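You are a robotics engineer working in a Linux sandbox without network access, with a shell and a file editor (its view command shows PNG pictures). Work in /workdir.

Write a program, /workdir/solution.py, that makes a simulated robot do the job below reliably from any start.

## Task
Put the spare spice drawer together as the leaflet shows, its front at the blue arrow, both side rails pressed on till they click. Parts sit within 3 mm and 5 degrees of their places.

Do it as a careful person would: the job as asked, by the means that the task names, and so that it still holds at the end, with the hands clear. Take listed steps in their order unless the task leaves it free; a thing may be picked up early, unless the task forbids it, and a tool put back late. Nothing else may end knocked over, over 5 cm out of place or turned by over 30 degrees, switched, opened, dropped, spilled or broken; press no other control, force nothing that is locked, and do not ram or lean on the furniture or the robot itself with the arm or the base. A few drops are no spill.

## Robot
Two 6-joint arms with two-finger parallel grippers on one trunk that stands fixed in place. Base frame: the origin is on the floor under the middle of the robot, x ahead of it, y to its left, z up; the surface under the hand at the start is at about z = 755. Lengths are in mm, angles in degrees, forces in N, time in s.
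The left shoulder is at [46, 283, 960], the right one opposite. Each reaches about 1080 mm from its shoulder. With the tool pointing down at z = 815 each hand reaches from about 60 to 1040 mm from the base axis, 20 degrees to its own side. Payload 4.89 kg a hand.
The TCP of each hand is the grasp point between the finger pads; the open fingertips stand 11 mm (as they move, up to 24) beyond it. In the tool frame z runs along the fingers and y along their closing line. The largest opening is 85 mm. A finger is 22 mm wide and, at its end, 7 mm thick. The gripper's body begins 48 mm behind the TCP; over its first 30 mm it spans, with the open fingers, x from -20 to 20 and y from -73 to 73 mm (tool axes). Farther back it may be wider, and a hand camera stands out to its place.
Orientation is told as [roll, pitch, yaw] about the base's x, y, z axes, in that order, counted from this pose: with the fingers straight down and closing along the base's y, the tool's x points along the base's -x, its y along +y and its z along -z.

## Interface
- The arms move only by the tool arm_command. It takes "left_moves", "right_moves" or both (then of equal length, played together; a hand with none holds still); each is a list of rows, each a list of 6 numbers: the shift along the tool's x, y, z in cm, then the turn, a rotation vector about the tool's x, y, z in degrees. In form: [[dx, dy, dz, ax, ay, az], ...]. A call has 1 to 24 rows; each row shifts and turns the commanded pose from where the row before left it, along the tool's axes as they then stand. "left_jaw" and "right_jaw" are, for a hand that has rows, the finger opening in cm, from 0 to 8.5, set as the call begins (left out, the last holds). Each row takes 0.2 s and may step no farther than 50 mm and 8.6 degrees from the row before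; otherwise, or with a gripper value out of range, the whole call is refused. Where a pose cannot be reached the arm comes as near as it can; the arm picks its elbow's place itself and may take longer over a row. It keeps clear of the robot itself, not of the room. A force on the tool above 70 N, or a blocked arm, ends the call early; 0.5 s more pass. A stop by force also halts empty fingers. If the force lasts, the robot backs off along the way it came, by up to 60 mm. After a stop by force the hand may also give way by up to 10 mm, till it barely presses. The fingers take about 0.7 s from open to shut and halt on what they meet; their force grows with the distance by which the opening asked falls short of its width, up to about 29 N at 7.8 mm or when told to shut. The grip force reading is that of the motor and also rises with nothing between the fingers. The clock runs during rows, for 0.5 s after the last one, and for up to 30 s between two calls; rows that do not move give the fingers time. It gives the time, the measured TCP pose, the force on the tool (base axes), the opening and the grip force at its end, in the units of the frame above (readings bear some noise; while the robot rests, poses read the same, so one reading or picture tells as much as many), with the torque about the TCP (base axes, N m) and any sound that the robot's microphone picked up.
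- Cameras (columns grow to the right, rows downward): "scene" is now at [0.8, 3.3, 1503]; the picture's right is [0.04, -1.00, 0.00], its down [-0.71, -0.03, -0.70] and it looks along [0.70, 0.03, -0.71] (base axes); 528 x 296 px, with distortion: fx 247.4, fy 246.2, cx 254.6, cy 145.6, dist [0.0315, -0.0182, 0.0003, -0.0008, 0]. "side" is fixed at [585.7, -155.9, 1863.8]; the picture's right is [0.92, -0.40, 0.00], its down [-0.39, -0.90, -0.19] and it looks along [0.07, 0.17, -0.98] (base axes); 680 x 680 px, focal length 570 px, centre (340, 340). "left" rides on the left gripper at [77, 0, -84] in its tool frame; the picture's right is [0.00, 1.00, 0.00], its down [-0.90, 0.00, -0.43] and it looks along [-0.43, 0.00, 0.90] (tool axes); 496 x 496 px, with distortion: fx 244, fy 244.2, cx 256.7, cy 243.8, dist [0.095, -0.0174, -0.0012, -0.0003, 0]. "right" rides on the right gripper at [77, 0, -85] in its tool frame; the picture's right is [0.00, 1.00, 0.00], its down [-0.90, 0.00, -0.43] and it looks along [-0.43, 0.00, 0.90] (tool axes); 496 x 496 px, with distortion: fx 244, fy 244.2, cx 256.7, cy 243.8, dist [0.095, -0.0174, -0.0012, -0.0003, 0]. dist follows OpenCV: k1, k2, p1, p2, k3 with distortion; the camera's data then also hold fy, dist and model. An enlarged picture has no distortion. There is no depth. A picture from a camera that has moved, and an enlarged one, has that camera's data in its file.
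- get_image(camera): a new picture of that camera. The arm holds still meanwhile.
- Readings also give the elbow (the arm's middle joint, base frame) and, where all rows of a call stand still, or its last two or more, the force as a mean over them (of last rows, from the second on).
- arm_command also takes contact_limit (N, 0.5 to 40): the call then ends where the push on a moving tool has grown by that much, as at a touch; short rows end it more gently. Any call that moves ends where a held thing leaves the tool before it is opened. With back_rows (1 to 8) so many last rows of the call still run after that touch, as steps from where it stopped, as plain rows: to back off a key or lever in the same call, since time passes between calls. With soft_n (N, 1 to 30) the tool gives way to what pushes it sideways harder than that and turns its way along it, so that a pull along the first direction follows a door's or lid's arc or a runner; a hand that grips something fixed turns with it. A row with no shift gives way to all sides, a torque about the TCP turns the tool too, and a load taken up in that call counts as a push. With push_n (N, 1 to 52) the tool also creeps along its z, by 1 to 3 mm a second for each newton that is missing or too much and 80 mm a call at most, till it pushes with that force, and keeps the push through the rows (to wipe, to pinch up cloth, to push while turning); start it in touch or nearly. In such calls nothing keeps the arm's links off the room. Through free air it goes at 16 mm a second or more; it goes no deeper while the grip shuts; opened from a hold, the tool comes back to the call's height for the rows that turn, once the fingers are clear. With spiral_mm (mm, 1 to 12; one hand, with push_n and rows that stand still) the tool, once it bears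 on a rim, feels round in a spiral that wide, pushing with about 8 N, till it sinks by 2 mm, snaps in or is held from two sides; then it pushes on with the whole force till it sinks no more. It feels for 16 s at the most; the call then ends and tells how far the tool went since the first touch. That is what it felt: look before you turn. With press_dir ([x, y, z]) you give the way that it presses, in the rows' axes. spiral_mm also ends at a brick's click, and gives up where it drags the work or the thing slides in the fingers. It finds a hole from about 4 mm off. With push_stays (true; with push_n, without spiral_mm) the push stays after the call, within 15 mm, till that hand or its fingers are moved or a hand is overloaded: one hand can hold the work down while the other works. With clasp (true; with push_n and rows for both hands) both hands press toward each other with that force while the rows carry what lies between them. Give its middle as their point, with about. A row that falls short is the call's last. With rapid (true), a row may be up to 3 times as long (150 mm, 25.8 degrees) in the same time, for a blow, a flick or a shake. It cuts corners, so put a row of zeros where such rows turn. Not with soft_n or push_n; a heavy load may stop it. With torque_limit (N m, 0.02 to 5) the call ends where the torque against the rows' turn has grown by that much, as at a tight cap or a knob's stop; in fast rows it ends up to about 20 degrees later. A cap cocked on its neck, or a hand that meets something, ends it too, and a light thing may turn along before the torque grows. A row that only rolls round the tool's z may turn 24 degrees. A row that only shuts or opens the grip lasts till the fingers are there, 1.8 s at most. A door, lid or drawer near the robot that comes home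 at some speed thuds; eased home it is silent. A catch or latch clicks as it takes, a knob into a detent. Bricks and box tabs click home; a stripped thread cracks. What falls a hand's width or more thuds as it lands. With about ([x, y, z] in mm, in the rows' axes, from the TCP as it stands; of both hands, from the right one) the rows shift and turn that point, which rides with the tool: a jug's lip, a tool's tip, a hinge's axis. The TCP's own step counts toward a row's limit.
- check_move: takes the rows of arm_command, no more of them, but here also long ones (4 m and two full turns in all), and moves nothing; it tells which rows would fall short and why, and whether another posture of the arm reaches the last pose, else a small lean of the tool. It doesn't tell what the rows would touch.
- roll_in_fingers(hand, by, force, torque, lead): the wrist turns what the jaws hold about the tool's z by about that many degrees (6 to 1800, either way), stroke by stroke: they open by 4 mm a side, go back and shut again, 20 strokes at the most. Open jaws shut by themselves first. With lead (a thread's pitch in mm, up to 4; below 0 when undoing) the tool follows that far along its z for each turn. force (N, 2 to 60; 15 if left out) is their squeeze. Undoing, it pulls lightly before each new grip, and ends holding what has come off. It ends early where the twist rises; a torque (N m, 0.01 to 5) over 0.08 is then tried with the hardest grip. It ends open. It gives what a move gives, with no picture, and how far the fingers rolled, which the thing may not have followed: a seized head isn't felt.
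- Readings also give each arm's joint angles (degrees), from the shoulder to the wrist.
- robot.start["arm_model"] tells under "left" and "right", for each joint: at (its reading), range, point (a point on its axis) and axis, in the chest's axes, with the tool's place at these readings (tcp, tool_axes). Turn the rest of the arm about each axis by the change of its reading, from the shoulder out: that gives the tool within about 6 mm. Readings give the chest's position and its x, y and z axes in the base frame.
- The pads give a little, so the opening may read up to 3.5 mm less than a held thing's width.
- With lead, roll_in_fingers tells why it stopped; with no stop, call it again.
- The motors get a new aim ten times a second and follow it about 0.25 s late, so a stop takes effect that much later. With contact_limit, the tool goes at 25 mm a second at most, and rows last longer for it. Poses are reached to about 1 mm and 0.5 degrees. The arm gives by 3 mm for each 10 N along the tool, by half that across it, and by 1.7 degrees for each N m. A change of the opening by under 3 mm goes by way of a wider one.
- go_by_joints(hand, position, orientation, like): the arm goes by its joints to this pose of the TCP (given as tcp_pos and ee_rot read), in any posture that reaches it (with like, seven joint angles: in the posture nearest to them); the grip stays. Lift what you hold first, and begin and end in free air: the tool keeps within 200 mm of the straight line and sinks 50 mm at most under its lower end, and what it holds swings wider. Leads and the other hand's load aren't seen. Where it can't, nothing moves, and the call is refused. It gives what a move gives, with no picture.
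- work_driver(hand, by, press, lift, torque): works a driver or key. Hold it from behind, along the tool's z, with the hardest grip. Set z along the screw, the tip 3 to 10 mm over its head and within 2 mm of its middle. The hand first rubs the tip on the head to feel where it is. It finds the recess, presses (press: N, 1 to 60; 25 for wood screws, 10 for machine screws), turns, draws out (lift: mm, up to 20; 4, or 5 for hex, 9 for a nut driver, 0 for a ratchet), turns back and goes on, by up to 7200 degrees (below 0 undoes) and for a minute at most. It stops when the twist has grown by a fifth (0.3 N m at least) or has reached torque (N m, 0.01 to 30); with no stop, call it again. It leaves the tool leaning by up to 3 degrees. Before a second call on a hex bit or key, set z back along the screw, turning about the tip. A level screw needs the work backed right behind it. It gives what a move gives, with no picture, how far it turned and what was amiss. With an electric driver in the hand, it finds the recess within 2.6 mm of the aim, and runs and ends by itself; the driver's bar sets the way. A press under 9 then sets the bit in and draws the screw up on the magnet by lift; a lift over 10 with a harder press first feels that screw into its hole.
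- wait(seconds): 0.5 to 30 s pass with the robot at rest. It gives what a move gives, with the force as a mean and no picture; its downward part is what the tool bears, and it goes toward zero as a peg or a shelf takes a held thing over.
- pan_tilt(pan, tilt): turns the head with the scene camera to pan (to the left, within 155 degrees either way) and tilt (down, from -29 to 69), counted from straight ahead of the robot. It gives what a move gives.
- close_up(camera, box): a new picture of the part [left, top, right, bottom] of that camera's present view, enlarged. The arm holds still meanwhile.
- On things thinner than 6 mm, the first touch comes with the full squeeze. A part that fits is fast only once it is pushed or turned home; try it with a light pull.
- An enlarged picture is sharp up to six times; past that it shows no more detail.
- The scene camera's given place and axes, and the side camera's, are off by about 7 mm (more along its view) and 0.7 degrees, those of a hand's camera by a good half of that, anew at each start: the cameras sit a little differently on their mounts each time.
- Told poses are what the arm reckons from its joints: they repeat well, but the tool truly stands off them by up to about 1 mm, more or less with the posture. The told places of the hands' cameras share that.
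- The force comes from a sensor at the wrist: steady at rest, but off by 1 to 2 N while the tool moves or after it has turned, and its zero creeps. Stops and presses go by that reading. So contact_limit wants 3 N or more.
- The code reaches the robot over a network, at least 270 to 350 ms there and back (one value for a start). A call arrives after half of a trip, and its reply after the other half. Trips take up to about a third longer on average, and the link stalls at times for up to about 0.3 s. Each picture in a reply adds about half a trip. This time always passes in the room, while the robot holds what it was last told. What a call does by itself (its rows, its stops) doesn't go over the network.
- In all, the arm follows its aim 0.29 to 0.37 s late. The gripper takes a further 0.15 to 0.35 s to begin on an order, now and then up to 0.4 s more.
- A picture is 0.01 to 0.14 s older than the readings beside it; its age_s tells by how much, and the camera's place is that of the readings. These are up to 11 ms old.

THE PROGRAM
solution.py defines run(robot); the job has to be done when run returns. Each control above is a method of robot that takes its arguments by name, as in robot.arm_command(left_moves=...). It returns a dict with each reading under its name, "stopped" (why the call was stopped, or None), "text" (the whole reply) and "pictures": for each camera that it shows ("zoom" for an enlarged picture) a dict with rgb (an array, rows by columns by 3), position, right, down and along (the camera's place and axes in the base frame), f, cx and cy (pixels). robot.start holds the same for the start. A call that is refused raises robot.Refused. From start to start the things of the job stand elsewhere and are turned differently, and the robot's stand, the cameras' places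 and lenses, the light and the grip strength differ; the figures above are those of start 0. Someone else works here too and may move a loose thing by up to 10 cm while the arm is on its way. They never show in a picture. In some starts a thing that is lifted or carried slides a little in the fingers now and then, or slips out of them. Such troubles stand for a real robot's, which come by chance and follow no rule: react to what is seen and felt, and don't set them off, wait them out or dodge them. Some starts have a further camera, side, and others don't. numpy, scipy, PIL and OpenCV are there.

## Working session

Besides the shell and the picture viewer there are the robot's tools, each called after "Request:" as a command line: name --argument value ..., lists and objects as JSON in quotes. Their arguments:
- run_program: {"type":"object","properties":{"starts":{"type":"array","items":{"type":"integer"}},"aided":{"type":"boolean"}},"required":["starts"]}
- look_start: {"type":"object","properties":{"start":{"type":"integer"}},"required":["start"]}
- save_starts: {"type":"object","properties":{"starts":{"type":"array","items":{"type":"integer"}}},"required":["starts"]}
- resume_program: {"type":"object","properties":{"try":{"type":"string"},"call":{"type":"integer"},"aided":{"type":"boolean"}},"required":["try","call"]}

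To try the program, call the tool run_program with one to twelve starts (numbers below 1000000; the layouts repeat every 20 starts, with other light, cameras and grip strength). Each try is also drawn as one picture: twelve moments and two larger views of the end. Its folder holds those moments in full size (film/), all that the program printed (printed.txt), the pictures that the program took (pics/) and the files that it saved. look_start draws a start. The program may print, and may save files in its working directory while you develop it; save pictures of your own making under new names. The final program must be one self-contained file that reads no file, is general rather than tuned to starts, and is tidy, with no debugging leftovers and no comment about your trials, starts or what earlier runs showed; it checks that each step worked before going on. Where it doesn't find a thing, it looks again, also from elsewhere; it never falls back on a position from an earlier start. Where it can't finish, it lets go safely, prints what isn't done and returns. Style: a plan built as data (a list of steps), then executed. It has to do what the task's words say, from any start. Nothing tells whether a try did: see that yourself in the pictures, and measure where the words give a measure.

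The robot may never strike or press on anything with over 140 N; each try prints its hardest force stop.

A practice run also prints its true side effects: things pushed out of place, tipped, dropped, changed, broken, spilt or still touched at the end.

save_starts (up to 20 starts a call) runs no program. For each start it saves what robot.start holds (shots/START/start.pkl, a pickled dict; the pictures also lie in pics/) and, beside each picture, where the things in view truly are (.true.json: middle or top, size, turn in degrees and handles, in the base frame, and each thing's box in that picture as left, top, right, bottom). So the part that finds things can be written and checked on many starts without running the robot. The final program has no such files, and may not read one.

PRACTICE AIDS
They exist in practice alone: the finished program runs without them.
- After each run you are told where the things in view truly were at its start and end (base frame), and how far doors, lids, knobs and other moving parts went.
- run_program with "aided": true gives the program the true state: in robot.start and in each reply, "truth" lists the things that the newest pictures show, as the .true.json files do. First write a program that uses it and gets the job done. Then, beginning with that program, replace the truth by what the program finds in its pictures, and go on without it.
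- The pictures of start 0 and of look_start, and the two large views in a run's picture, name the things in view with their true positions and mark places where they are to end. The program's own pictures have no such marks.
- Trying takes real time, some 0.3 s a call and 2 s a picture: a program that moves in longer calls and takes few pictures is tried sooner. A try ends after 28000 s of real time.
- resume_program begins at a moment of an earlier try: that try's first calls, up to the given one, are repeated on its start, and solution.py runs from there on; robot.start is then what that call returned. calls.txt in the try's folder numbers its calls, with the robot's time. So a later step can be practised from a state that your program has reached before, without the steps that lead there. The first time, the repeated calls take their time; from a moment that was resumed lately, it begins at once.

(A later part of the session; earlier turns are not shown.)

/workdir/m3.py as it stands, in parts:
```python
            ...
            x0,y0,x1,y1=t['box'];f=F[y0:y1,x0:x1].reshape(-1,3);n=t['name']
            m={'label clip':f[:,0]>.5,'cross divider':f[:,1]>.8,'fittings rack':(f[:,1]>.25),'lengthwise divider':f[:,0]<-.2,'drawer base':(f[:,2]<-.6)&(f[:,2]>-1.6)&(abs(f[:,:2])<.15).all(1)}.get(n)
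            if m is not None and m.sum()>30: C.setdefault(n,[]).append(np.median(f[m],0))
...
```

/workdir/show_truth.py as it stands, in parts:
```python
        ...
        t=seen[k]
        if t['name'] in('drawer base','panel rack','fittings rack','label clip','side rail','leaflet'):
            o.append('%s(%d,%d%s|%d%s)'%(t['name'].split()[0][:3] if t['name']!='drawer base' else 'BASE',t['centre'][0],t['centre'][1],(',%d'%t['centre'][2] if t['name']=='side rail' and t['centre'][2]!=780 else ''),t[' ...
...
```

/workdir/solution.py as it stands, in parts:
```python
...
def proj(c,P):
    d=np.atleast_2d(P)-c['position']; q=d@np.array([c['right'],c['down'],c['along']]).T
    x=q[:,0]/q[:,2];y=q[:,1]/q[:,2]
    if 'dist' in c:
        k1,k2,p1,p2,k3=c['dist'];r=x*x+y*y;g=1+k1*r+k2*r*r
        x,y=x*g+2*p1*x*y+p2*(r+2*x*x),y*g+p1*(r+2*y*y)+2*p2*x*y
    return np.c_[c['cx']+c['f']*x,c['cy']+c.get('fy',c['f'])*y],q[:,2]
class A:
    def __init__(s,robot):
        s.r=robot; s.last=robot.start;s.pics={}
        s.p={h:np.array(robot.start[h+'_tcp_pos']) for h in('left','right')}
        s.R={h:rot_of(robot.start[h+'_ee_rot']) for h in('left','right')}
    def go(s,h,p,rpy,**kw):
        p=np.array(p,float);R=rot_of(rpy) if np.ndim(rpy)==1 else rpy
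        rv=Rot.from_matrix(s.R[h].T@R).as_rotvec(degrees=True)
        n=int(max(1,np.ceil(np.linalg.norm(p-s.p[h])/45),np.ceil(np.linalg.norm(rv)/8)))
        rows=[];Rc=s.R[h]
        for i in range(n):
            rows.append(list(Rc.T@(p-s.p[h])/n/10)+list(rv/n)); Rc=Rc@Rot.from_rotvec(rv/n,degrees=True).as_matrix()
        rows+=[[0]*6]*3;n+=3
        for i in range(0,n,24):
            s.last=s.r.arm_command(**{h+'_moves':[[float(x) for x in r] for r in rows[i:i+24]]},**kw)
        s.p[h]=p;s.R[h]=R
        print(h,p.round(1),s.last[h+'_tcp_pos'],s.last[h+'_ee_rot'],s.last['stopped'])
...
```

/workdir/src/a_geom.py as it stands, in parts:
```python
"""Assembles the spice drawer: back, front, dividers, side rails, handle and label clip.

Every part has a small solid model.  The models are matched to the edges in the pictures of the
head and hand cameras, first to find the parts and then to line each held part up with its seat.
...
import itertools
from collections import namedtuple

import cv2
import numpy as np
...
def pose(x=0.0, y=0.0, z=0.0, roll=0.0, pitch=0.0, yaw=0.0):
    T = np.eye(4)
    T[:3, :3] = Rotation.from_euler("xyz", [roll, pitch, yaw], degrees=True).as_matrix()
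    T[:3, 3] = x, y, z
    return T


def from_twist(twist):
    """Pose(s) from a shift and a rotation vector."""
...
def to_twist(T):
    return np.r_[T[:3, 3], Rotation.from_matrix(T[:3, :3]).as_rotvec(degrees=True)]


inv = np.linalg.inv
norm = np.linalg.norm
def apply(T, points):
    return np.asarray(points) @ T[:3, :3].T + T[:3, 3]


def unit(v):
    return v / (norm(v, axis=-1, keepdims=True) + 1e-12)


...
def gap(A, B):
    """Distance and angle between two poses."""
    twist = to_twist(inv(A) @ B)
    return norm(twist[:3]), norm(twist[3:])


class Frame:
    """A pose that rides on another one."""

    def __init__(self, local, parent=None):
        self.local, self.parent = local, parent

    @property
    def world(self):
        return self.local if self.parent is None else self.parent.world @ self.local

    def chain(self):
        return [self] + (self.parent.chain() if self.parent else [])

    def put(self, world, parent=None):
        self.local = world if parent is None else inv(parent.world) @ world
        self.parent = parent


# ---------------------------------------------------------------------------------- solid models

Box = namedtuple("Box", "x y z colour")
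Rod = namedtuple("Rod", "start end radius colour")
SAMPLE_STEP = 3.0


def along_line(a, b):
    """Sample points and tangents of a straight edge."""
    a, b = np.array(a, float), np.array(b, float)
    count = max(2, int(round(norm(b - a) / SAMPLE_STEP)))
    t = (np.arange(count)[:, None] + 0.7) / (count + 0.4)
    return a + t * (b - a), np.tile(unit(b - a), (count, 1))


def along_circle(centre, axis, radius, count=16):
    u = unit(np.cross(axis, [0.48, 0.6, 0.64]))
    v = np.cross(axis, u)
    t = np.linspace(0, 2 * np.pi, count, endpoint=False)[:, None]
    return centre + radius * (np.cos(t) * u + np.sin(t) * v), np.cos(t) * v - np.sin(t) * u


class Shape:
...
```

```bash
cd /workdir; python3 - <<'E'
s=open('src/a_geom.py').read()
s=s[:s.index('class Frame:')]+'''class Frame:
    """A pose that rides on another one.  Its anchor, if any, is the value told by the robot."""

    def __init__(self, local, parent=None, anchor=None):
        self.local, self.parent, self.anchor = local, parent, anchor

    @property
    def world(self):
        return self.local if self.parent is None else self.parent.world @ self.local

    def chain(self):
        return [self] + (self.parent.chain() if self.parent else [])

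    def put(self, world, parent=None):
        self.local = world if parent is None else inv(parent.world) @ world
        self.parent = parent


# ---------------------------------------------------------------------------------- solid models

Box = namedtuple("Box", "x y z colour")
Rod = namedtuple("Rod", "start end radius colour")
Edge = namedtuple("Edge", "points tangents normals radii")
SAMPLE_STEP = 3.0
SIDES = (-1, 1)
X, Y, Z = np.eye(3)


def line(a, b, normals=np.zeros(3), radius=0.0):
    """A straight edge between faces with these normals, or one side of a rod of that radius."""
    a, b = np.array(a, float), np.array(b, float)
    count = max(2, int(round(norm(b - a) / SAMPLE_STEP)))
    t = (np.arange(count)[:, None] + 0.7) / (count + 0.4)
    return Edge(a + t * (b - a), np.tile(unit(b - a), (count, 1)),
                np.broadcast_to(normals, (count, 2, 3)), np.full(count, radius))


def circle(centre, axis, radius, count=12):
    u = unit(np.cross(axis, [0.48, 0.6, 0.64]))
    t = np.linspace(0, 2 * np.pi, count, endpoint=False)[:, None]
    out = np.cos(t) * u + np.sin(t) * np.cross(axis, u)
    return Edge(centre + radius * out, np.cross(axis, out), np.stack([out, 0 * out + axis], 1), np.zeros(count))


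def spread_over(count, most):
    """At most so many evenly spread indices."""
    return np.linspace(0, count - 1, min(count, most)).astype(int)


class Shape:
    """A union of boxes and rods, with marks (holes, print) as further edges."""

    def __init__(self, boxes=(), rods=(), marks=()):
        self.boxes, self.marks = list(boxes), list(marks)
        self.rods = [Rod(np.array(r.start, float), np.array(r.end, float), *r[2:]) for r in rods]
        spans = np.sort(np.array([b[:3] for b in self.boxes], float).reshape(-1, 3, 2))
        self.low, self.high = spans[..., 0], spans[..., 1]

    @cached_property
    def corners(self):
        """Points that span the shape."""
        points = [list(itertools.product(*b[:3])) for b in self.boxes]
        points += [circle(end, unit(r.end - r.start), r.radius, 8).points for r in self.rods for end in r[:2]]
        return np.vstack(points)

    @cached_property
    def edges(self):
        """Samples of all that can show as an edge, and the number of each sample's edge."""
        edges = self._box_edges() + self.marks
        for start, end, radius, _ in self.rods:
            axis = unit(end - start)
            edges += [circle(start, -axis, radius), circle(end, axis, radius)]
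            edges += [line(start, end, radius=radius * s) for s in SIDES]
        numbers = np.repeat(np.arange(len(edges)), [len(e.points) for e in edges])
        return Edge(*map(np.concatenate, zip(*edges))), numbers

    def _box_edges(self):
        """The boxes' edges, but for stretches that are buried or lie flush in a face."""
        edges = []
        colours = np.array([b.colour for b in self.boxes] + [""])
        for low, high in zip(self.low, self.high):
            for axis, i, j in itertools.product(range(3), (0, 1), (0, 1)):
                u, v, w = np.roll(np.eye(3), -axis, axis=0)
                start = low + (i * v + j * w) * (high - low)
                edge = line(start, start + u * (high - low), [SIDES[i] * v, SIDES[j] * w])
                around = edge.points[:, None, None] + 0.1 * np.array([v + w, v - w, w - v, -v - w])[:, None]
                inside = ((around > self.low) & (around < self.high)).all(-1)
                fill = colours[np.where(inside.any(-1), inside.argmax(-1), -1)]
                keep = np.array([(f == "").sum() % 2 == 1 or len(set(f)) > 2 for f in fill])
                edges.append(Edge(*(field[keep] for field in edge)))
        return edges

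    @cached_property
    def skin(self):
        """Points spread over the surface, with their normals and colours."""
        rng = np.random.default_rng(0)
        samples = []
        for low, high, box in zip(self.low, self.high, self.boxes):
            for axis, side in itertools.product(range(3), (0, 1)):
                places = rng.uniform(0.1, 0.9, (int(np.prod(np.delete(high - low, axis)) / 40), 3))
                places[:, axis] = side
                points, normal = low + places * (high - low), SIDES[side] * np.eye(3)[axis]
                samples += [(p, normal, box.colour) for p in points[self.distance(points + 0.1 * normal) > 0]]
        for start, end, _, colour in self.rods:
            samples += [(p, np.zeros(3), colour) for p in line(start, end).points]
        return [np.array(field) for field in zip(*samples)]

    @cached_property
    def spheres(self):
        """Centres and radii of spheres that fill the shape."""
        spheres = []
        for low, high in zip(self.low, self.high):
            radius = min(high - low) / 2
            counts = np.ceil((high - low - 2 * radius) / max(1.3 * radius, 7)).astype(int) + 1
            grid = [np.linspace(a + radius, b - radius, n) for a, b, n in zip(low, high, counts)]
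            spheres += [(*p, radius) for p in itertools.product(*grid)]
            spheres += [(*p, 0) for p in itertools.product(*zip(low, high))]
        for start, end, radius, _ in self.rods:
            length = norm(end - start)
            if length < radius:
                spheres += [(*p, 0) for p in circle((start + end) / 2, unit(end - start), radius).points]
                continue
            inset = unit(end - start) * min(radius, length / 2)
            spheres += [(*p, radius) for p in np.linspace(start + inset, end - inset, int(length / radius))]
        spheres = np.array(spheres)
        return spheres[:, :3], spheres[:, 3]

    def outline(self, eye):
        """Points, tangents and edge numbers of the edges that face eye."""
        edge, numbers = self.edges
        sight = eye - edge.points
        facing = (edge.normals * sight[:, None]).sum(2).max(1) >= 0
        points = edge.points + unit(np.cross(sight, edge.tangents)) * edge.radii[:, None]
        return points[facing], edge.tangents[facing], numbers[facing]

    def distance(self, points):
        """From each point to the surface; below zero inside."""
        out = np.maximum(self.low - points[:, None], points[:, None] - self.high)
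        nearest = (norm(out.clip(min=0), axis=2) + out.max(2).clip(max=0)).min(1, initial=np.inf)
        for start, end, radius, _ in self.rods:
            axis = unit(end - start)
            along = (points - start) @ axis
            out = np.c_[norm(points - start - np.outer(along, axis), axis=1) - radius,
                        np.maximum(-along, along - norm(end - start))]
            nearest = np.minimum(nearest, norm(out.clip(min=0), axis=1) + out.max(1).clip(max=0))
        return nearest

    def cast(self, eye, rays, grow):
        """How far along each ray from eye it first meets the shape, grown by so much."""
        rays = rays + 1e-9
        first = np.full(len(rays), np.inf)
        inverse = np.ascontiguousarray(1 / rays.T)
        for low, high in zip(self.low, self.high):
            a, b = (low - grow - eye)[:, None] * inverse, (high + grow - eye)[:, None] * inverse
            enter, leave = np.minimum(a, b).max(0), np.maximum(a, b).min(0)
            first = np.where((enter > 0) & (enter < np.minimum(leave, first)), enter, first)
        for start, end, radius, _ in self.rods:
            axis, off = unit(end - start), eye - start
            rise = rays @ axis + 1e-9
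            a, b = (-grow - off @ axis) / rise, (norm(end - start) + grow - off @ axis) / rise
            flat, off = rays - np.outer(rise, axis), off - axis * (off @ axis)
            square = np.einsum("ij,ij->i", flat, flat) + 1e-9
            middle = -(flat @ off) / square
            half = np.sqrt((middle ** 2 - (off @ off - (radius + grow) ** 2) / square).clip(min=0))
            enter, leave = np.maximum(np.minimum(a, b), middle - half), np.minimum(np.maximum(a, b), middle + half)
            first = np.where((enter > 0) & (enter < np.minimum(leave, first)), enter, first)
        return first


class Body(Frame):
    """A shape at a pose; the pose is None while the thing has not been found."""

    def __init__(self, name, shape, local=None, parent=None):
        super().__init__(local, parent)
        self.name, self.shape = name, shape

    @property
    def corners(self):
        return apply(self.world, self.shape.corners)

    @property
    def middle(self):
        return apply(self.world, (self.shape.corners.min(0) + self.shape.corners.max(0)) / 2)

    def cast(self, eye, rays, grow):
        T = self.world
        return self.shape.cast(apply(inv(T), eye), rays @ T[:3, :3], grow)

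    def clearance(self, centres, radii):
        """The least gap to these spheres; a lower bound of it where it is wide."""
        local = apply(inv(self.world), centres)
        outside = np.maximum(self.shape.corners.min(0) - local, local - self.shape.corners.max(0))
        gaps = norm(outside.clip(min=0), axis=1) - radii
        near = gaps < 60
        gaps[near] = self.shape.distance(local[near]) - radii[near]
        return gaps.min()


'''
s=s.replace("from collections import namedtuple\n","from collections import namedtuple\nfrom functools import cached_property, lru_cache\n")
open('src/a_geom.py','w').write(s)
E
cat > src/b_models.py <<'E'
def even(half):
    return -half, half


def base_shape():
    """The base: x runs from its front to its back, z is up.  The parts' axes follow suit."""
    boxes = [Box(even(100), even(98), (0, 8), "white")]
    for s in SIDES:
        boxes += [Box(even(100), (98 * s, 110 * s), (0, 58), "dark"),
                  Box((-94, 100), (110 * s, 117 * s), (20.5, 39), "metal")]
        for x, half in ((-90, 4.5), (-43, 3), (0, 3), (43, 3), (90, 4.5)):
            boxes += [Box((x + t * half, x + t * (half + 4)), (93 * s, 98 * s), (8, 54), "dark") for t in SIDES]
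    return Shape(boxes, marks=[circle(np.array([60 * t, 104 * s, 58]), Z, 3.5) for s in SIDES for t in SIDES])


def back_shape():
    ribs = [Box((-9, -4), (3 * s, 7 * s), (0, 46), "white") for s in SIDES]
    return Shape([Box(even(4), even(97.5), (0, 58), "white")] + ribs)


def front_shape():
    face = (-27, -11)
    boxes = [Box(even(4), even(97.5), (0, 50), "dark"), Box((-11, -4), even(88), (0, 50), "black"),
             Box(face, even(25), (-5, 82), "white")]
    for s in SIDES:
        boxes.append(Box((4, 9), (3 * s, 7 * s), (0, 46), "dark"))
        boxes += [Box(face, (a * s, b * s), (-5, top), "white")
                  for a, b, top in ((25, 59.5, 86), (59.5, 68.5, 64), (68.5, 122, 86))]
    return Shape(boxes)


def lengthwise_shape():
    stops = [-85.5, -46, -40, -3, 3, 40, 46, 85.5]
    return Shape([Box(even(2.5), stops[i:i + 2], (0, 22.5 if i % 2 else 46), "blue") for i in range(7)])


def cross_shape():
    halves = [Box(even(2.5), (3 * s, 97.5 * s), (0, 46), "yellow") for s in SIDES]
    return Shape([Box(even(2.5), even(3), (23.5, 46), "yellow")] + halves)


def rail_shape():
    rods = [Rod((0, -84.5, 0), (0, 84.5, 0), 6, "metal")]
    for s in SIDES:
        rods += [Rod((0, 60 * s, top), (0, 60 * s, foot), radius, "metal")
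                 for top, foot, radius in ((0, -20, 5.2), (-19, -28.7, 3))]
    return Shape(rods=rods)


def handle_shape():
    rods = [Rod((0, -84.5, 0), (0, 84.5, 0), 6, "metal")]
    for s in SIDES:
        rods += [Rod((start, 64 * s, 0), (end, 64 * s, 0), radius, "metal")
                 for start, end, radius in ((0, 29, 5), (28, 30, 9), (29, 49, 4), (48.2, 50, 9))]
    return Shape(rods=rods)


def clip_shape():
    legs = [Box((8.5 * s, 11.5 * s), even(23), (0, 18), "red") for s in SIDES]
    label = Box((-11.7, -11.5), even(20), (4, 16.5), "label")
    return Shape([Box(even(11.5), even(23), (18, 22), "red"), label] + legs)


def panel_rack_shape():
    return Shape([Box(even(135), even(75), (0, 14), "wood")])


def fittings_rack_shape():
    return Shape([Box((-135, -39), even(85), (0, 17), "wood"), Box((-39, 135), even(85), (0, 13), "wood"),
                  Box((22.3, 38.3), even(85), (13, 47), "wood")])


def leaflet_shape():
    rows = [line((0, -201, z), (0, 201, z), -X) for z in (5.5, 93, 181, 268)]
    columns = [line((0, 100.5 * i, 93), (0, 100.5 * i, 268), -X) for i in range(-2, 3)]
    return Shape([Box((0, 2), even(210), (0, 300), "white")], marks=rows + columns)


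def fingertip(opening):
    """How far the fingertips stand beyond the TCP at that opening."""
    return np.sqrt(57.5 ** 2 - (opening / 2 - 5.65) ** 2) - 33


@lru_cache(maxsize=None)
def gripper_shape(opening):
    half, tip = opening / 2, fingertip(opening)
    boxes = [Box(even(19), even(38), (-100, -48), "dark")]
    rods = [Rod((0, 0, -90), (0, 0, -200), 39, "dark")]
    for s in SIDES:
        boxes += [Box(even(11), (half * s, (half + 7) * s), (tip - 37.5, tip), "dark"),
                  Box(even(7.5), ((half + 7) * s, (half + 14) * s), (tip - 42, tip - 5), "dark"),
                  Box(even(13.5), ((half + 2) * s, (half + 31) * s), (tip - 57, tip - 40), "dark")]
        for t in SIDES:
            rods += [Rod((13 * t, 13 * s, -77), (13 * t, (half + 7.5) * s, tip - 37), 7, "dark"),
                     Rod((7 * t, 60 * s, tip - 100), (7 * t, (half + 25.5) * s, tip - 46), 8, "dark")]
    return Shape(boxes, rods)


CAMERA_HOUSING = Shape([Box((64, 98), even(16), (-112, -80), "dark"), Box((36, 70), even(8), (-120, -100), "dark")])


E
cat > src/c_vision.py <<'E'
# ---------------------------------------------------------------------------------- pictures

# Ranges of log(R/G), log(G/B) and log(G), all counted from the colour of the table.
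COLOURS = {
    "yellow": ((0.08, 0.62), (0.6, 9), (-9, 9)),
    "blue": ((-9, -0.13), (-9, -0.04), (-2.6, 9)),
    "red": ((0.42, 9), (-0.25, 0.25), (-9, 9)),
    "wood": ((0.1, 0.42), (0.19, 0.58), (-9, 9)),
    "dark": (even(0.13), even(0.15), (-9, -0.6)),
    "black": (even(0.15), even(0.17), (-9, -0.6)),
    "white": (even(0.13), even(0.17), (-0.75, 9)),
    "label": (even(0.25), even(0.3), (-9, 9)),
    "metal": (even(0.13), even(0.19), (-9, 9)),
}
EDGE_FLOOR = 3.0    # an edge counts from so many times the picture's grain
DIRECTIONS = 8      # bins for the direction of edges


def told_pose(picture):
    """The camera's pose as the robot reckons it."""
    T = np.eye(4)
    axes = np.array([picture["right"], picture["down"], picture["along"]], float).T
    T[:3, :3] = Rotation.from_matrix(axes).as_matrix()
    T[:3, 3] = picture["position"]
    return T


class View:
    """An enlarged picture, with the camera's pose and the robot's bodies (blinds) at that time."""

    def __init__(self, picture, camera, blinds):
        self.camera, self.blinds, self.stand = camera, blinds, camera.stand
        self.offset = inv(self.stand.anchor) @ told_pose(picture)
        self.f = float(picture["f"])
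        self.centre = np.array([picture["cx"], picture["cy"]], float) - 0.5
        self.rgb = np.asarray(picture["rgb"], np.float32)
        self.size = np.array(self.rgb.shape[1::-1])
        tone = cv2.GaussianBlur(np.sqrt(self.rgb + 10), (0, 0), 0.6)
        self.slopes = [cv2.Scharr(tone, cv2.CV_32F, *d) / 32 for d in ((1, 0), (0, 1))]
        self.grain = max(float(np.median(norm(self.slopes[0], axis=2))), 0.02)

    @property
    def world(self):
        return self.stand.world @ self.offset @ self.camera.mount.local

    @property
    def eye(self):
        return self.world[:3, 3]

    def project(self, points):
        """Pixels and depths of points."""
        local = apply(inv(self.world), points)
        depth = local[..., 2].clip(min=1e-3)
        return self.centre + self.f * local[..., :2] / depth[..., None], depth

    def rays(self, pixels):
        """Rays of unit depth through pixels."""
        flat = (np.atleast_2d(pixels) - self.centre) / self.f
        return np.c_[flat, np.ones(len(flat))] @ self.world[:3, :3].T

    def frames(self, pixels):
        return ((pixels > 3) & (pixels < self.size - 4)).all(-1)

    def sees(self, points, scene, own=None):
        """Which of the points are in the picture and not hidden."""
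        seen = self.frames(self.project(points)[0])
        eye = self.eye
        for body in list(scene) + self.blinds:
            grow = -0.1 if body is own else 1.5 if body in self.blinds else 0.2
            seen[seen] = body.cast(eye, points[seen] - eye, grow) > 1
        return seen

    def tones_at(self, points):
        column, row = np.rint(self.project(points)[0]).astype(int).clip(0, self.size - 1).T
        return self.tones[row, column]

    @cached_property
    def tones(self):
        red, green, blue = np.moveaxis(np.log(cv2.GaussianBlur(self.rgb, (0, 0), 0.7) + 4), 2, 0)
        return np.dstack([red - green, green - blue, green])

    def is_colour(self, colour, tones):
        low, high = np.array(COLOURS[colour]).T + self.camera.white
        return ((tones > low) & (tones < high)).all(-1)

    @cached_property
    def edge_maps(self):
        """For each direction, where the picture has an edge."""
        strongest = (self.slopes[0] ** 2 + self.slopes[1] ** 2).argmax(2)[..., None]
        dx, dy = (np.take_along_axis(s, strongest, 2)[..., 0] * (20 / self.grain) for s in self.slopes)
        edges = cv2.Canny(dx.astype(np.int16), dy.astype(np.int16), 45, 90, L2gradient=True) > 0
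        direction = np.arctan2(dy, dx) / np.pi * DIRECTIONS
        return [edges & (abs((direction - k + DIRECTIONS / 2) % DIRECTIONS - DIRECTIONS / 2) < 0.9)
                for k in range(DIRECTIONS)]

    def edges_near(self, pixels, normals, reach):
        """Offsets along the normals, and strengths, of the clearest edges within reach."""
        steps = np.arange(-reach - 1, reach + 2)
        tangents = normals[:, ::-1] * [1, -1]
        slope = 0
        for aside in (-1.5, 0, 1.5):
            at = ((pixels + aside * tangents)[:, None] + steps[:, None] * normals[:, None]).astype(np.float32)
            for axis in (0, 1):
                slope = slope + cv2.remap(self.slopes[axis], at, None, cv2.INTER_CUBIC) * normals[:, axis, None, None]
        strength = norm(slope, axis=2) / 3
        before, peak, after = strength[:, :-2], strength[:, 1:-1], strength[:, 2:]
        offsets = steps[1:-1] + 0.5 * (after - before) / (2 * peak - before - after).clip(min=1e-6)
        peak = np.where((peak > before) & (peak >= after), peak, 0) / self.grain
        best = np.argsort(-peak, axis=1)[:, :4]
        return np.take_along_axis(offsets, best, 1), np.take_along_axis(peak, best, 1)


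# ---------------------------------------------------------------------------------- fine matching


class Trace:
    """The visible outline of one body in one view, with the picture's edges next to it."""

    def __init__(self, view, body, scene, reach):
        self.view, self.body = view, body
        T = body.world
        local, tangents, numbers = body.shape.outline(apply(inv(T), view.eye))
        pixels, depth = view.project(apply(T, local))
        heading = view.project(apply(T, local + tangents))[0] - pixels
        keep = view.sees(apply(T, local), scene, body) & (norm(heading, axis=1) * depth / view.f > 0.2)
        self.count = int(keep.sum())
        self.local, self.pixels, numbers = local[keep], pixels[keep], numbers[keep]
        self.normals = unit(heading[keep])[:, ::-1] * [1, -1]
        self.scale = depth[keep] / view.f
        if self.count and reach:
            span = int(np.clip(reach / np.median(self.scale), 3, 60))
            self.offsets, strength = view.edges_near(self.pixels, self.normals, span)
            self.clear = (strength / EDGE_FLOOR - 1).clip(min=0)
            self.weight = (np.bincount(numbers)[numbers] ** -0.5 * np.where(self._crowded(numbers), 0.1, 1)
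                           / (0.3 ** 2 + (0.5 * self.scale) ** 2))

    def _crowded(self, numbers):
        """Samples whose edge blurs into a neighbouring one."""
        radius = max(3.0, 0.7 * SAMPLE_STEP / np.median(self.scale))
        i, j = cKDTree(self.pixels).query_pairs(radius, output_type="ndarray").T
        apart = abs(((self.pixels[i] - self.pixels[j]) * self.normals[i]).sum(1))
        parallel = abs((self.normals[i] * self.normals[j]).sum(1)) > 0.95
        close = (numbers[i] != numbers[j]) & parallel & (apart > 0.4) & (apart < 2.8)
        crowded = np.zeros(self.count, bool)
        crowded[i[close]] = crowded[j[close]] = True
        return crowded

    def misfit(self, slack):
        """Per sample: the way to its likeliest edge in mm, and the trust in that edge."""
        moved = self.view.project(apply(self.body.world, self.local))[0] - self.pixels
        way = (self.offsets - (moved * self.normals).sum(1)[:, None]) * self.scale[:, None]
        near = np.exp(-0.5 * (way / np.hypot(slack, 0.5 * self.scale)[:, None]) ** 2)
        best = (near * np.sqrt(self.clear)).argmax(1)
        rows = np.arange(self.count)
        trust = near[rows, best] * self.clear[rows, best].clip(max=1)
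        return np.where(trust > 0, way[rows, best], 0), trust

    def leverage(self, free):
        """How the samples move across their edges (mm) with the twists of the free frames."""
        camera = self.view.world
        points = apply(self.body.world, self.local)
        flat = (self.pixels - self.view.centre) / self.view.f
        across = np.c_[self.normals, -(self.normals * flat).sum(1)] @ camera[:3, :3].T
        movers = [(frame, frame.world, 1) for frame in self.body.chain()]
        movers += [(self.view.stand, self.view.stand.world, -1), (self.view.camera.mount, camera, -1)]
        J = np.zeros((self.count, len(free), 6))
        for frame, T, sign in movers:
            if frame in free:
                turning = np.radians(np.cross(points - T[:3, 3], across))
                J[:, free.index(frame)] += sign * np.c_[across @ T[:3, :3], turning @ T[:3, :3]]
        return J.reshape(self.count, -1)


def traces_of(views, bodies, scene, reach):
    traces = [Trace(view, body, scene, reach) for view in views for body in bodies]
    return [trace for trace in traces if trace.count]


def fit(views, bodies, scene, spreads, slacks=(1.5, 0.7, 0.35)):
    """Adjusts the frames in spreads {frame: six spreads} till the bodies' edges match the views."""
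    free = list(spreads)
    anchors = [f.local if f.anchor is None else f.anchor for f in free]
    stiffness = 1 / np.concatenate([np.asarray(spreads[f], float) for f in free]) ** 2
    for slack in slacks:
        traces = traces_of(views, bodies, scene, 3 * slack)
        for _ in range(5):
            H = np.diag(stiffness)
            g = -stiffness * np.concatenate([to_twist(inv(a) @ f.local) for a, f in zip(anchors, free)])
            for trace in traces:
                way, trust = trace.misfit(slack)
                J = trace.leverage(free)
                weighted = J.T * (trust * trace.weight)
                H += weighted @ J
                g += weighted @ way
            for frame, twist in zip(free, np.linalg.solve(H, g).reshape(-1, 6)):
                frame.local = frame.local @ from_twist(twist)


Match = namedtuple("Match", "share weakest")


def match(views, body, scene):
    """The share of the body's edges that the views bear out: in all, and in the weakest direction."""
    found, expected = np.zeros((6, 6)), 1e-3 * np.eye(6)
    matched, total = 0.0, 10.0
    for trace in traces_of(views, [body], scene, 1.5):
        trust = trace.misfit(0.5)[1]
        J = trace.leverage([body])
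        found += J.T * (trust * trace.weight) @ J
        expected += J.T * trace.weight @ J
        matched, total = matched + trust @ trace.weight, total + trace.weight.sum()
    return Match(matched / total, np.linalg.eigvals(np.linalg.solve(expected, found)).real.min())


# ---------------------------------------------------------------------------------- searching


class Probes:
    """A few edge and surface samples of a body and of what rides on it, in the body's frame."""

    def __init__(self, root, group, most):
        edges, skins = [], []
        for body in group:
            T = inv(root.world) @ body.world
            edge, R = body.shape.edges[0], T[:3, :3]
            points, normals, colours = body.shape.skin
            edges.append((apply(T, edge.points), edge.tangents @ R.T, edge.normals @ R.T, edge.radii))
            skins.append((apply(T, points), normals @ R.T, colours))
        self.edge = Edge(*(f[spread_over(len(f), most)] for f in map(np.concatenate, zip(*edges))))
        self.points, self.normals, self.colours = (f[spread_over(len(f), most // 2)]
                                                   for f in map(np.concatenate, zip(*skins)))


class Clues:
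    """What one view says about where a body is, given all other things in it."""

    def __init__(self, view, probes, others, near):
        self.view, self.probes = view, probes
        self.scale = norm(near - view.eye) / view.f
        columns, rows = np.meshgrid(*(np.arange(2, n + 4, 4) for n in view.size))
        rays = view.rays(np.c_[columns.ravel(), rows.ravel()])
        self.depth = np.min([b.cast(view.eye, rays, 0) for b in others + view.blinds], 0).reshape(rows.shape)
        self.to_edge = [cv2.distanceTransform((~edges).astype(np.uint8), cv2.DIST_L2, 3) for edges in view.edge_maps]
        names, self.colour_index = np.unique(probes.colours, return_inverse=True)
        self.masks = [view.is_colour(name, view.tones).astype(np.float32) for name in names]
        self.maps = {}

    def _maps(self, slack):
        if slack not in self.maps:
            blur = max(1.0, slack / self.scale)
            near = [np.exp(-0.5 * (d / blur) ** 2) for d in self.to_edge]
            wide, narrow = (2 * int(4 * blur) + 1,) * 2, (2 * int(blur) + 1,) * 2
            self.maps = {slack: (np.array([n - 0.7 * cv2.blur(n, wide) for n in near]) - 0.15,
                                 np.array([cv2.blur(m, narrow) for m in self.masks]) - 0.5)}
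        return self.maps[slack]

    def _mean(self, maps, layers, points, facing, slack):
        pixels = self.view.centre + self.view.f * points[..., :2] / points[..., 2:].clip(min=1)
        column, row = np.moveaxis((pixels + 0.5).astype(np.int32).clip(0, self.view.size - 1), 2, 0)
        seen = facing & self.view.frames(pixels) & (points[..., 2] < self.depth[row // 4, column // 4] + 4 + slack)
        return (maps[layers, row, column] * seen).sum(1) / (facing.sum(1) + 1)

    def rate(self, poses, slack):
        """How well the body's edges and colours would agree with the picture at these poses."""
        edge_maps, colour_maps = self._maps(slack)
        probes, edge = self.probes, self.probes.edge
        T = inv(self.view.world) @ poses
        turn, shift = T[:, :3, :3].transpose(0, 2, 1), T[:, None, :3, 3]
        eye = -(shift @ T[:, :3, :3])[:, 0]

        def faces(points, normals):
            return eye @ normals.T >= (points * normals).sum(1)

        points = edge.points @ turn + shift
        across = unit(np.cross(points, edge.tangents @ turn))
        direction = np.rint(np.arctan2(across[..., 1], across[..., 0]) / np.pi * DIRECTIONS).astype(int) % DIRECTIONS
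        facing = faces(edge.points, edge.normals[:, 0]) | faces(edge.points, edge.normals[:, 1])
        return (self._mean(edge_maps, direction, points + across * edge.radii[:, None], facing, slack)
                + 0.7 * self._mean(colour_maps, self.colour_index, probes.points @ turn + shift,
                                   faces(probes.points, probes.normals), slack))


def best_apart(poses, scores, points, apart, most):
    """Indices of the best poses that put the points at least so far from each other's."""
    order = np.argsort(-scores)[:40 * most]
    places = (points @ poses[order, :3, :3].transpose(0, 2, 1) + poses[order, None, :3, 3]).reshape(len(order), -1)
    chosen, left = [], np.arange(len(order))
    while len(left) and len(chosen) < most:
        chosen.append(left[0])
        left = left[norm(places[left] - places[left[0]], axis=1) > apart * np.sqrt(len(points))]
    return order[chosen]


def search(body, views, scene, guesses, slack, freedom, breadth=12):
    """Improves guessed poses, coarse to fine, by random steps; gives the best few and their scores."""
    rng = np.random.default_rng(0)
    group = [body] + [b for b in scene if body in b.chain()[1:]]
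    probes = Probes(body, group, 150 if len(group) == 1 else 300)
    clues = [Clues(v, probes, [b for b in scene if b not in group], guesses[:, :3, 3].mean(0)) for v in views]
    points = probes.edge.points
    middle = pose(*points.mean(0))
    arms = np.sqrt(points.var(0).sum() - points.var(0))
    stride = np.r_[1, 1, 1, np.degrees(1 / arms.clip(min=20))] * freedom
    poses = guesses
    while True:
        for _ in range(2):
            scores = np.concatenate([np.mean([c.rate(batch, slack) for c in clues], 0)
                                     for batch in np.array_split(poses, len(poses) // 1000 + 1)])
            keep = best_apart(poses, scores, points[::15], 1.2 * slack, breadth)
            best, scores = poses[keep], scores[keep]
            steps = rng.normal(size=(30 * len(best), 6)) * stride * slack * rng.uniform(0.2, 1, (30 * len(best), 1))
            poses = np.r_[best, np.repeat(best, 30, 0) @ middle @ from_twist(steps) @ inv(middle)]
        if slack < 1.3:
            return best, scores
        slack, breadth = slack * 0.55, max(12, breadth // 2)


def grid_poses(xs, ys, yaws, rest):
    """All poses at these places and turns, for a thing that rests on the table as in rest."""
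    x, y, yaw = (g.ravel() for g in np.meshgrid(xs, ys, yaws))
    return from_twist(np.c_[x, y, 0 * x, 0 * x, 0 * x, yaw]) @ rest


def poses_around(T, spread, count):
    """The pose T and random ones around it."""
    rng = np.random.default_rng(0)
    return T @ from_twist(rng.normal(size=(count, 6)) * spread * np.linspace(0, 1, count)[:, None] ** 0.3)


E
cat > src/d_robot.py <<'E'
# ---------------------------------------------------------------------------------- the robot

TOOL_DOWN = np.diag([-1.0, 1.0, -1.0, 1.0])
STAND_SPREAD = (0.6, 0.6, 0.6, 0.05, 0.05, 0.05)    # how far a told pose may be off


class Trouble(Exception):
    """A step did not go as planned."""


class Slipped(Trouble):
    """The held part has left the fingers."""


def axes_pose(position, z, x):
    """The pose with that z axis and an x axis as near to x as can be."""
    T = np.eye(4)
    z = unit(z)
    x = unit(x - z * (x @ z))
    T[:3] = np.array([x, np.cross(z, x), z, position]).T
    return T


def shifted(T, shift):
    T = T.copy()
    T[:3, 3] += shift
    return T


def straight(start, end, step=25.0):
    """Poses on the straight way from start to end."""
    twist = to_twist(inv(start) @ end)
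    count = int(max(1, np.ceil(norm(twist[:3]) / step), np.ceil(norm(twist[3:]) / 7)))
    return list(start @ from_twist(np.outer(np.arange(1, count + 1) / count, twist)))


class Camera:
    def __init__(self, robot, name, stand, spread):
        self.robot, self.name, self.stand, self.spread = robot, name, stand, spread
        self.lens = robot.start["pictures"][name]
        self.offset = inv(stand.anchor) @ told_pose(self.lens)
        self.mount = Frame(np.eye(4), anchor=np.eye(4))
        self.white = np.zeros(3)

    def shoot(self, points, blinds, margin=15):
        """An enlarged picture of the points and their surroundings; None if they are out of view."""
        lens, size = self.lens, np.array(self.lens["rgb"].shape[1::-1])
        local = apply(inv(self.stand.world @ self.offset @ self.mount.local), points)
        depth = local[:, 2:].clip(min=20)
        flat = (local[:, :2] / depth).clip(-1.3, 1.3)
        square = (flat ** 2).sum(1, keepdims=True)
        k1, k2 = lens.get("dist", (0, 0))[:2]
        pixels = [lens["cx"], lens["cy"]] + lens["f"] * flat * (1 + k1 * square + k2 * square ** 2)
        pad = margin * lens["f"] / depth
        low, high = (pixels - pad).min(0).clip(0, size), (pixels + pad).max(0).clip(0, size)
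        if (high - low).min() < 4:
            return None
        half = size * max(((high - low) / size).max(), 1 / 6) / 2
        middle = ((low + high) / 2).clip(half, size - half)
        box = [int(round(v)) for v in (*(middle - half), *(middle + half))]
        return View(self.robot.close_up(camera=self.name, box=box)["pictures"]["zoom"], self, blinds)


Posture = namedtuple("Posture", "links roll spare")


class Arm:
    """One arm: its kinematics, its bodies and its moves."""

    def __init__(self, robot, name):
        self.robot, self.name, self.side = robot, name, 1 if name == "left" else -1
        model = robot.start["arm_model"][name]
        points = np.array(model["point"] + [model["tcp"]], float)
        across = np.array(model["axis"][1], float)
        flat = points - np.outer(points @ across, across)
        self.shoulder = points[0] + robot.start["chest position"]
        self.upper, self.fore = norm(flat[3] - flat[1]), norm(flat[4] - flat[3])
        self.inset = (points[5] - points[0]) @ across
        self.wrist, self.hand = norm(points[6] - points[5]), norm(points[7] - points[6])
        self.held = self.camera = None
        self._read(robot.start)
        self.aim = self.told
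        self.camera = Camera(robot, name, self.tool, (3, 3, 4, 0.4, 0.4, 0.4))
        self.rest = pose(450, 520 * self.side, 1060) @ TOOL_DOWN

    def _read(self, reply):
        self.reply = reply
        self.told = pose(*reply[self.name + "_tcp_pos"], *reply[self.name + "_ee_rot"]) @ TOOL_DOWN
        self.width = float(reply[self.name + "_width"])
        self.force = np.array(reply[self.name + "_force"], float)
        self.tool = Frame(self.told, anchor=self.told)
        if self.camera:
            self.camera.stand = self.tool
        if self.held:
            self.held.parent = self.tool

    def _wrist_axes(self, position, z):
        """The wrist's centre, the normal of the arm's plane and the axis of the middle wrist joint."""
        centre = position - self.hand * z
        x, y, _ = centre - self.shoulder
        heading = np.arctan2(y, x) - np.arcsin(np.clip(self.inset / np.hypot(x, y), -1, 1))
        across = np.array([-np.sin(heading), np.cos(heading), 0])
        return centre, across, np.cross(z, across)

    def posture(self, T):
        """The links, the last joint's angle and the reach to spare (below 0: not reached) at T."""
        z = T[:3, 2]
        centre, across, middle = self._wrist_axes(T[:3, 3], z)
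        bend, middle = np.degrees(np.arcsin(min(norm(middle), 1))), unit(middle)
        roll = np.degrees(np.arctan2(np.cross(middle, -T[:3, 0]) @ z, -T[:3, 0] @ middle))
        inner = centre - self.wrist * middle
        outer = inner - self.inset * across
        span, way = norm(outer - self.shoulder), unit(outer - self.shoulder)
        along = min((span ** 2 + self.upper ** 2 - self.fore ** 2) / (2 * span), self.upper)
        elbow = self.shoulder + along * way + np.sqrt(self.upper ** 2 - along ** 2) * np.cross(way, across)
        inward = np.sign(self.inset) * across
        links = [(self.shoulder + 138 * inward, elbow + 138 * inward, 58), (elbow + 205 * inward, elbow - 50 * inward, 60),
                 (elbow, outer, 46), (outer - 58 * inward, inner, 42), (inner - 58 * middle, centre, 42),
                 (centre - 58 * z, centre + 70 * z, 42)]
        spare = min(self.upper + self.fore - 12 - span, span - 250, 4 * (bend - 20), 4 * (170 - abs(roll)))
        return Posture(Shape(rods=[Rod(*link, "metal") for link in links]), roll, spare)

    def bodies(self, T=None, opening=None):
        """The links, the gripper and the camera's housing, as they are or would be."""
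        tool = self.tool if T is None else Frame(T)
        gripper = gripper_shape(int(round(self.width if opening is None else opening)))
        return [Body("links", self.posture(tool.world).links, np.eye(4)),
                Body("gripper", gripper, np.eye(4), tool), Body("housing", CAMERA_HOUSING, np.eye(4), tool)]

    def swing(self, start, end, step):
        """Poses on the straight way from start to end along which the last joint turns evenly."""
        rolls = self.posture(start).roll, self.posture(end).roll
        angle = np.degrees(np.arccos(np.clip(start[:3, 2] @ end[:3, 2], -1, 1)))
        tip = unit(np.cross(start[:3, 2], end[:3, 2])) * angle
        count = int(max(1, np.ceil(gap(start, end)[0] / step), np.ceil((angle + abs(rolls[1] - rolls[0])) / 7)))
        poses = [start]
        for t in np.arange(1, count + 1) / count:
            position = start[:3, 3] + t * (end[:3, 3] - start[:3, 3])
            z = Rotation.from_rotvec(t * tip, degrees=True).apply(start[:3, 2])
            level = axes_pose(position, z, -self._wrist_axes(position, z)[2])
            poses += straight(poses[-1], level @ pose(yaw=rolls[0] + t * (rolls[1] - rolls[0])), step + 1)
        return poses[1:]

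    def follow(self, poses, jaw=None, pause=1, **options):
        """Moves through the poses and pauses for so many rows; tells why it stopped early, if it did."""
        poses = list(poses) + [poses[-1] if len(poses) else self.aim] * pause
        if jaw is not None:
            options[self.name + "_jaw"] = float(np.clip(jaw, 0, 85)) / 10
        for first in range(0, len(poses), 24):
            chunk = poses[first:first + 24]
            rows = [(to_twist(inv(a) @ b) * [0.1, 0.1, 0.1, 1, 1, 1]).tolist() for a, b in zip([self.aim] + chunk, chunk)]
            self._read(self.robot.arm_command(**{self.name + "_moves": rows}, **options))
            self.aim = chunk[-1]
            distance, angle = gap(self.aim, self.told)
            if self.reply["stopped"] or "push_n" in options or distance > 12 or angle > 5:
                self.aim = self.told
                return self.reply["stopped"] or (None if "push_n" in options else "the arm fell short")
        return None

    def move(self, poses, **options):
        """Moves through free air; any early stop is trouble."""
        stopped = self.follow(poses, **options)
        if stopped:
            raise Trouble(stopped)
        distance, angle = gap(self.aim, self.told)
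        if len(poses) and (distance > 1.5 or angle > 0.7):
            self.aim = self.told
            self.follow([poses[-1]])

    def set_jaw(self, opening):
        self.follow([], jaw=opening, pause=4)


E
cat > src/e_job.py <<'E'
# ---------------------------------------------------------------------------------- the plan

# A grip: the point of the part between the pads, the part's width there, how far the fingertips
# reach beyond that point, and the directions in which the fingers point and close.
Grip = namedtuple("Grip", "point width bite approach closing", defaults=(-Z, X))
# A kind of part: its model, its grips, and whether it is the same when turned end for end.
Kind = namedtuple("Kind", "shape grips reversible")
# A step: which part, its rack and place there, what it goes on and where, how far it slides down,
# and the force that presses it home.
Step = namedtuple("Step", "name kind rack slot host seat travel press")

BACK = Kind(back_shape(), [Grip((-2.5, 0, 40), 13, 14)] + [Grip((0, 26 * s, 44), 8, 14) for s in SIDES], False)
FRONT = Kind(front_shape(), [Grip((-19, 0, 69), 16, 13)], False)
LENGTHWISE = Kind(lengthwise_shape(), [Grip((0, y, 33), 5, 13) for y in (0, -21, 21)], True)
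CROSS = Kind(cross_shape(), [Grip((0, y, 33), 5, 13) for y in (-22, 22, -40, 40)], True)
RAIL = Kind(rail_shape(), [Grip((0, y, 0), 12, 11) for y in (0, -25, 25)], True)
HANDLE = Kind(handle_shape(), [Grip((0, y, 0), 12, 14) for y in (0, -25, 25)], False)
CLIP = Kind(clip_shape(), [Grip((0, 0, 13), 23, 9)], False)

PLAN = [
    Step("back panel", BACK, "panel rack", pose(110, 0, 6), "base", pose(90, 0, 8), 50, 0),
    Step("drawer front", FRONT, "fittings rack", pose(114.4, 0, 11), "base", pose(-90, 0, 8), 55, 0),
    Step("lengthwise divider", LENGTHWISE, "panel rack", pose(55, 0, 6), "base", pose(0, 0, 8, yaw=90), 58, 0),
    Step("rear cross divider", CROSS, "panel rack", pose(-110, 0, 6), "base", pose(43, 0, 8), 50, 0),
    Step("middle cross divider", CROSS, "panel rack", pose(-55, 0, 6), "base", pose(0, 0, 8), 50, 0),
    Step("front cross divider", CROSS, "panel rack", pose(0, 0, 6), "base", pose(-43, 0, 8), 50, 0),
    Step("left side rail", RAIL, "fittings rack", pose(-65, 0, 37), "base", pose(0, 104, 78, yaw=90), 9, 40),
    Step("right side rail", RAIL, "fittings rack", pose(-115, 0, 37), "base", pose(0, -104, 78, yaw=90), 9, 40),
    Step("bar handle", HANDLE, "fittings rack", pose(-7.8, 0, 37, pitch=-4.3), "drawer front", pose(-58.1, 0, 68), 27, 0),
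    Step("label clip", CLIP, None, None, "drawer front", pose(-19, 0, 64), 22, 0),
]
BLUE_ARROW = np.array([-64.0, -48.0, 8.0])      # on the base's floor, next to the front

# ---------------------------------------------------------------------------------- the workplace

ON_TABLE = np.array([1, 1, 0, 0, 0, 1.0])
ANY_WAY = np.ones(6)


def spheres_of(bodies):
    return (np.vstack([apply(b.world, b.shape.spheres[0]) for b in bodies]),
            np.concatenate([b.shape.spheres[1] for b in bodies]))


class Workplace:
    """The robot and what it knows of the things on the table."""

    def __init__(self, robot):
        self.robot = robot
        self.arms = [Arm(robot, "left"), Arm(robot, "right")]
        head = told_pose(robot.start["pictures"]["scene"])
        self.head = Camera(robot, "scene", Frame(head, anchor=head), (6, 6, 10, 0.7, 0.7, 0.7))
        self.table = 755.0
        shapes = {"base": base_shape(), "panel rack": panel_rack_shape(),
                  "fittings rack": fittings_rack_shape(), "leaflet": leaflet_shape()}
        shapes.update({step.name: step.kind.shape for step in PLAN})
        self.things = {name: Body(name, shape) for name, shape in shapes.items()}
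        self.base = self.things["base"]

    @property
    def scene(self):
        """The things whose poses are known."""
        return [t for t in self.things.values() if all(f.local is not None for f in t.chain())]

    def other(self, arm):
        return self.arms[arm is self.arms[0]]

    # ---- keeping clear

    def clearance(self, movers, but=()):
        """The least gap between the movers and the table or the things on it."""
        centres, radii = spheres_of(movers)
        gaps = [thing.clearance(centres, radii) for thing in self.scene if thing not in but]
        return min(gaps + [(centres[:, 2] - radii).min() - self.table])

    def apart(self, movers, others):
        centres, radii = spheres_of(movers)
        return min(body.clearance(centres, radii) for body in others)

    def loaded(self, arm, T, opening=None):
        """The arm's bodies at T with the part that it holds."""
        load = [Body("load", arm.held.shape, T @ arm.held.local)] if arm.held else []
        return arm.bodies(T, opening) + load

    def way(self, arm, goal, opening, obstacles):
        """Poses from the arm's aim to goal that keep clear of everything, or None."""
        start, step = arm.aim, 30 if arm.held else 45

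        def room(T):
            movers = self.loaded(arm, T, opening)
            return min(self.clearance(movers, [arm.held]), self.apart(movers, obstacles) - 15 if obstacles else 99)

        def lifted(T, z):
            return shifted(T, Z * max(0, z - T[2, 3]))

        ends = [(T, min(room(T), 20) - 1) for T in (start, goal)]
        if ends[1][1] < -1:
            return None
        level = max(start[2, 3], goal[2, 3])
        routes = [[goal]] + [[lifted(start, z), lifted(goal, z), goal] for z in level + np.array([0, 25, 50, 80, 140])]
        routes += [[lifted(start, z), arm.rest, lifted(goal, z), goal] for z in self.table + np.array([120, 250])]
        for route in routes:
            poses = [start]
            for T in route:
                if max(gap(poses[-1], T)) > 0.01:
                    poses += arm.swing(poses[-1], T, step)
            checks = (T for a, b in zip(poses, poses[1:]) for T in straight(a, b, 16))
            if all(arm.posture(T).spare > -6
                   and room(T) >= min(min(20, least + gap(end, T)[0] / 5) for end, least in ends) for T in checks):
                return poses[1:]
        return None

    def travel(self, arm, goal, jaw=None):
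        """Takes the hand to goal through free air; the other arm makes way if need be."""
        other = self.other(arm)
        opening = max(arm.width, jaw or 0)
        poses = self.way(arm, goal, opening, other.bodies())
        if poses is None and gap(other.aim, other.rest)[0] > 5:
            aside = self.way(other, other.rest, other.width, arm.bodies())
            if aside:
                other.move(aside)
                poses = self.way(arm, goal, opening, other.bodies())
        if poses is None:
            raise Trouble("the %s arm finds no clear way" % arm.name)
        arm.move(poses, jaw=jaw, pause=2)

    def viewpoint(self, arm, target, heading, dip, distance, avoid=()):
        """A clear pose from which the hand's camera looks at target, about as wished."""
        obstacles = list(avoid) or self.other(arm).bodies(self.other(arm).rest)
        changes = sorted(itertools.product((0, -20, 20, -40, 40, -70, 70), (0, 15, -12, 30, -30), (0, 60, 130, 220)),
                         key=lambda c: abs(c[0]) + 1.5 * abs(c[1]) + c[2] / 3)
        for turn, steeper, farther in changes:
            sight = pose(pitch=dip + steeper, yaw=heading + turn)
            T = sight @ pose(pitch=-78) @ TOOL_DOWN
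            T[:3, 3] = target - sight[:3, 0] * (distance + farther) - T[:3, :3] @ arm.camera.offset[:3, 3]
            if arm.posture(T).spare > 5:
                movers = self.loaded(arm, T, 85)
                if self.clearance(movers, [arm.held]) > 30 and self.apart(movers, obstacles) > 55:
                    return T
        raise Trouble("the %s hand finds no place to look from" % arm.name)

    # ---- seeing

    def shoot(self, cameras, points, margin=15):
        views = []
        for camera in cameras:
            blinds = [b for arm in self.arms for b in arm.bodies()[:2 if camera is arm.camera else 3]]
            views.append(camera.shoot(points, blinds, margin))
        return [view for view in views if view]

    def balance(self, view):
        """Takes the camera's white from the table."""
        points = grid_poses(np.arange(550, 900, 12), np.arange(-450, 500, 12), [0], pose(z=self.table))[:, :3, 3]
        tones = view.tones_at(points[view.sees(points, self.scene)])
        if len(tones) > 20:
            view.camera.white = np.median(tones[tones[:, 2] >= np.percentile(tones[:, 2], 30)], 0)

    def find_on_table(self, body, views, guesses, slack):
        body.local = guesses[0]
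        poses, scores = search(body, views, self.scene, guesses, slack, ON_TABLE, 40)
        body.local = poses[0]
        note("table", body, views, self.scene, scores[:3])
        return scores[0]

    def survey(self):
        """Finds the base, the racks and the leaflet roughly, with the head's camera."""
        for arm in self.arms:
            high = shifted(arm.aim, Z * max(0, arm.rest[2, 3] - arm.aim[2, 3]))
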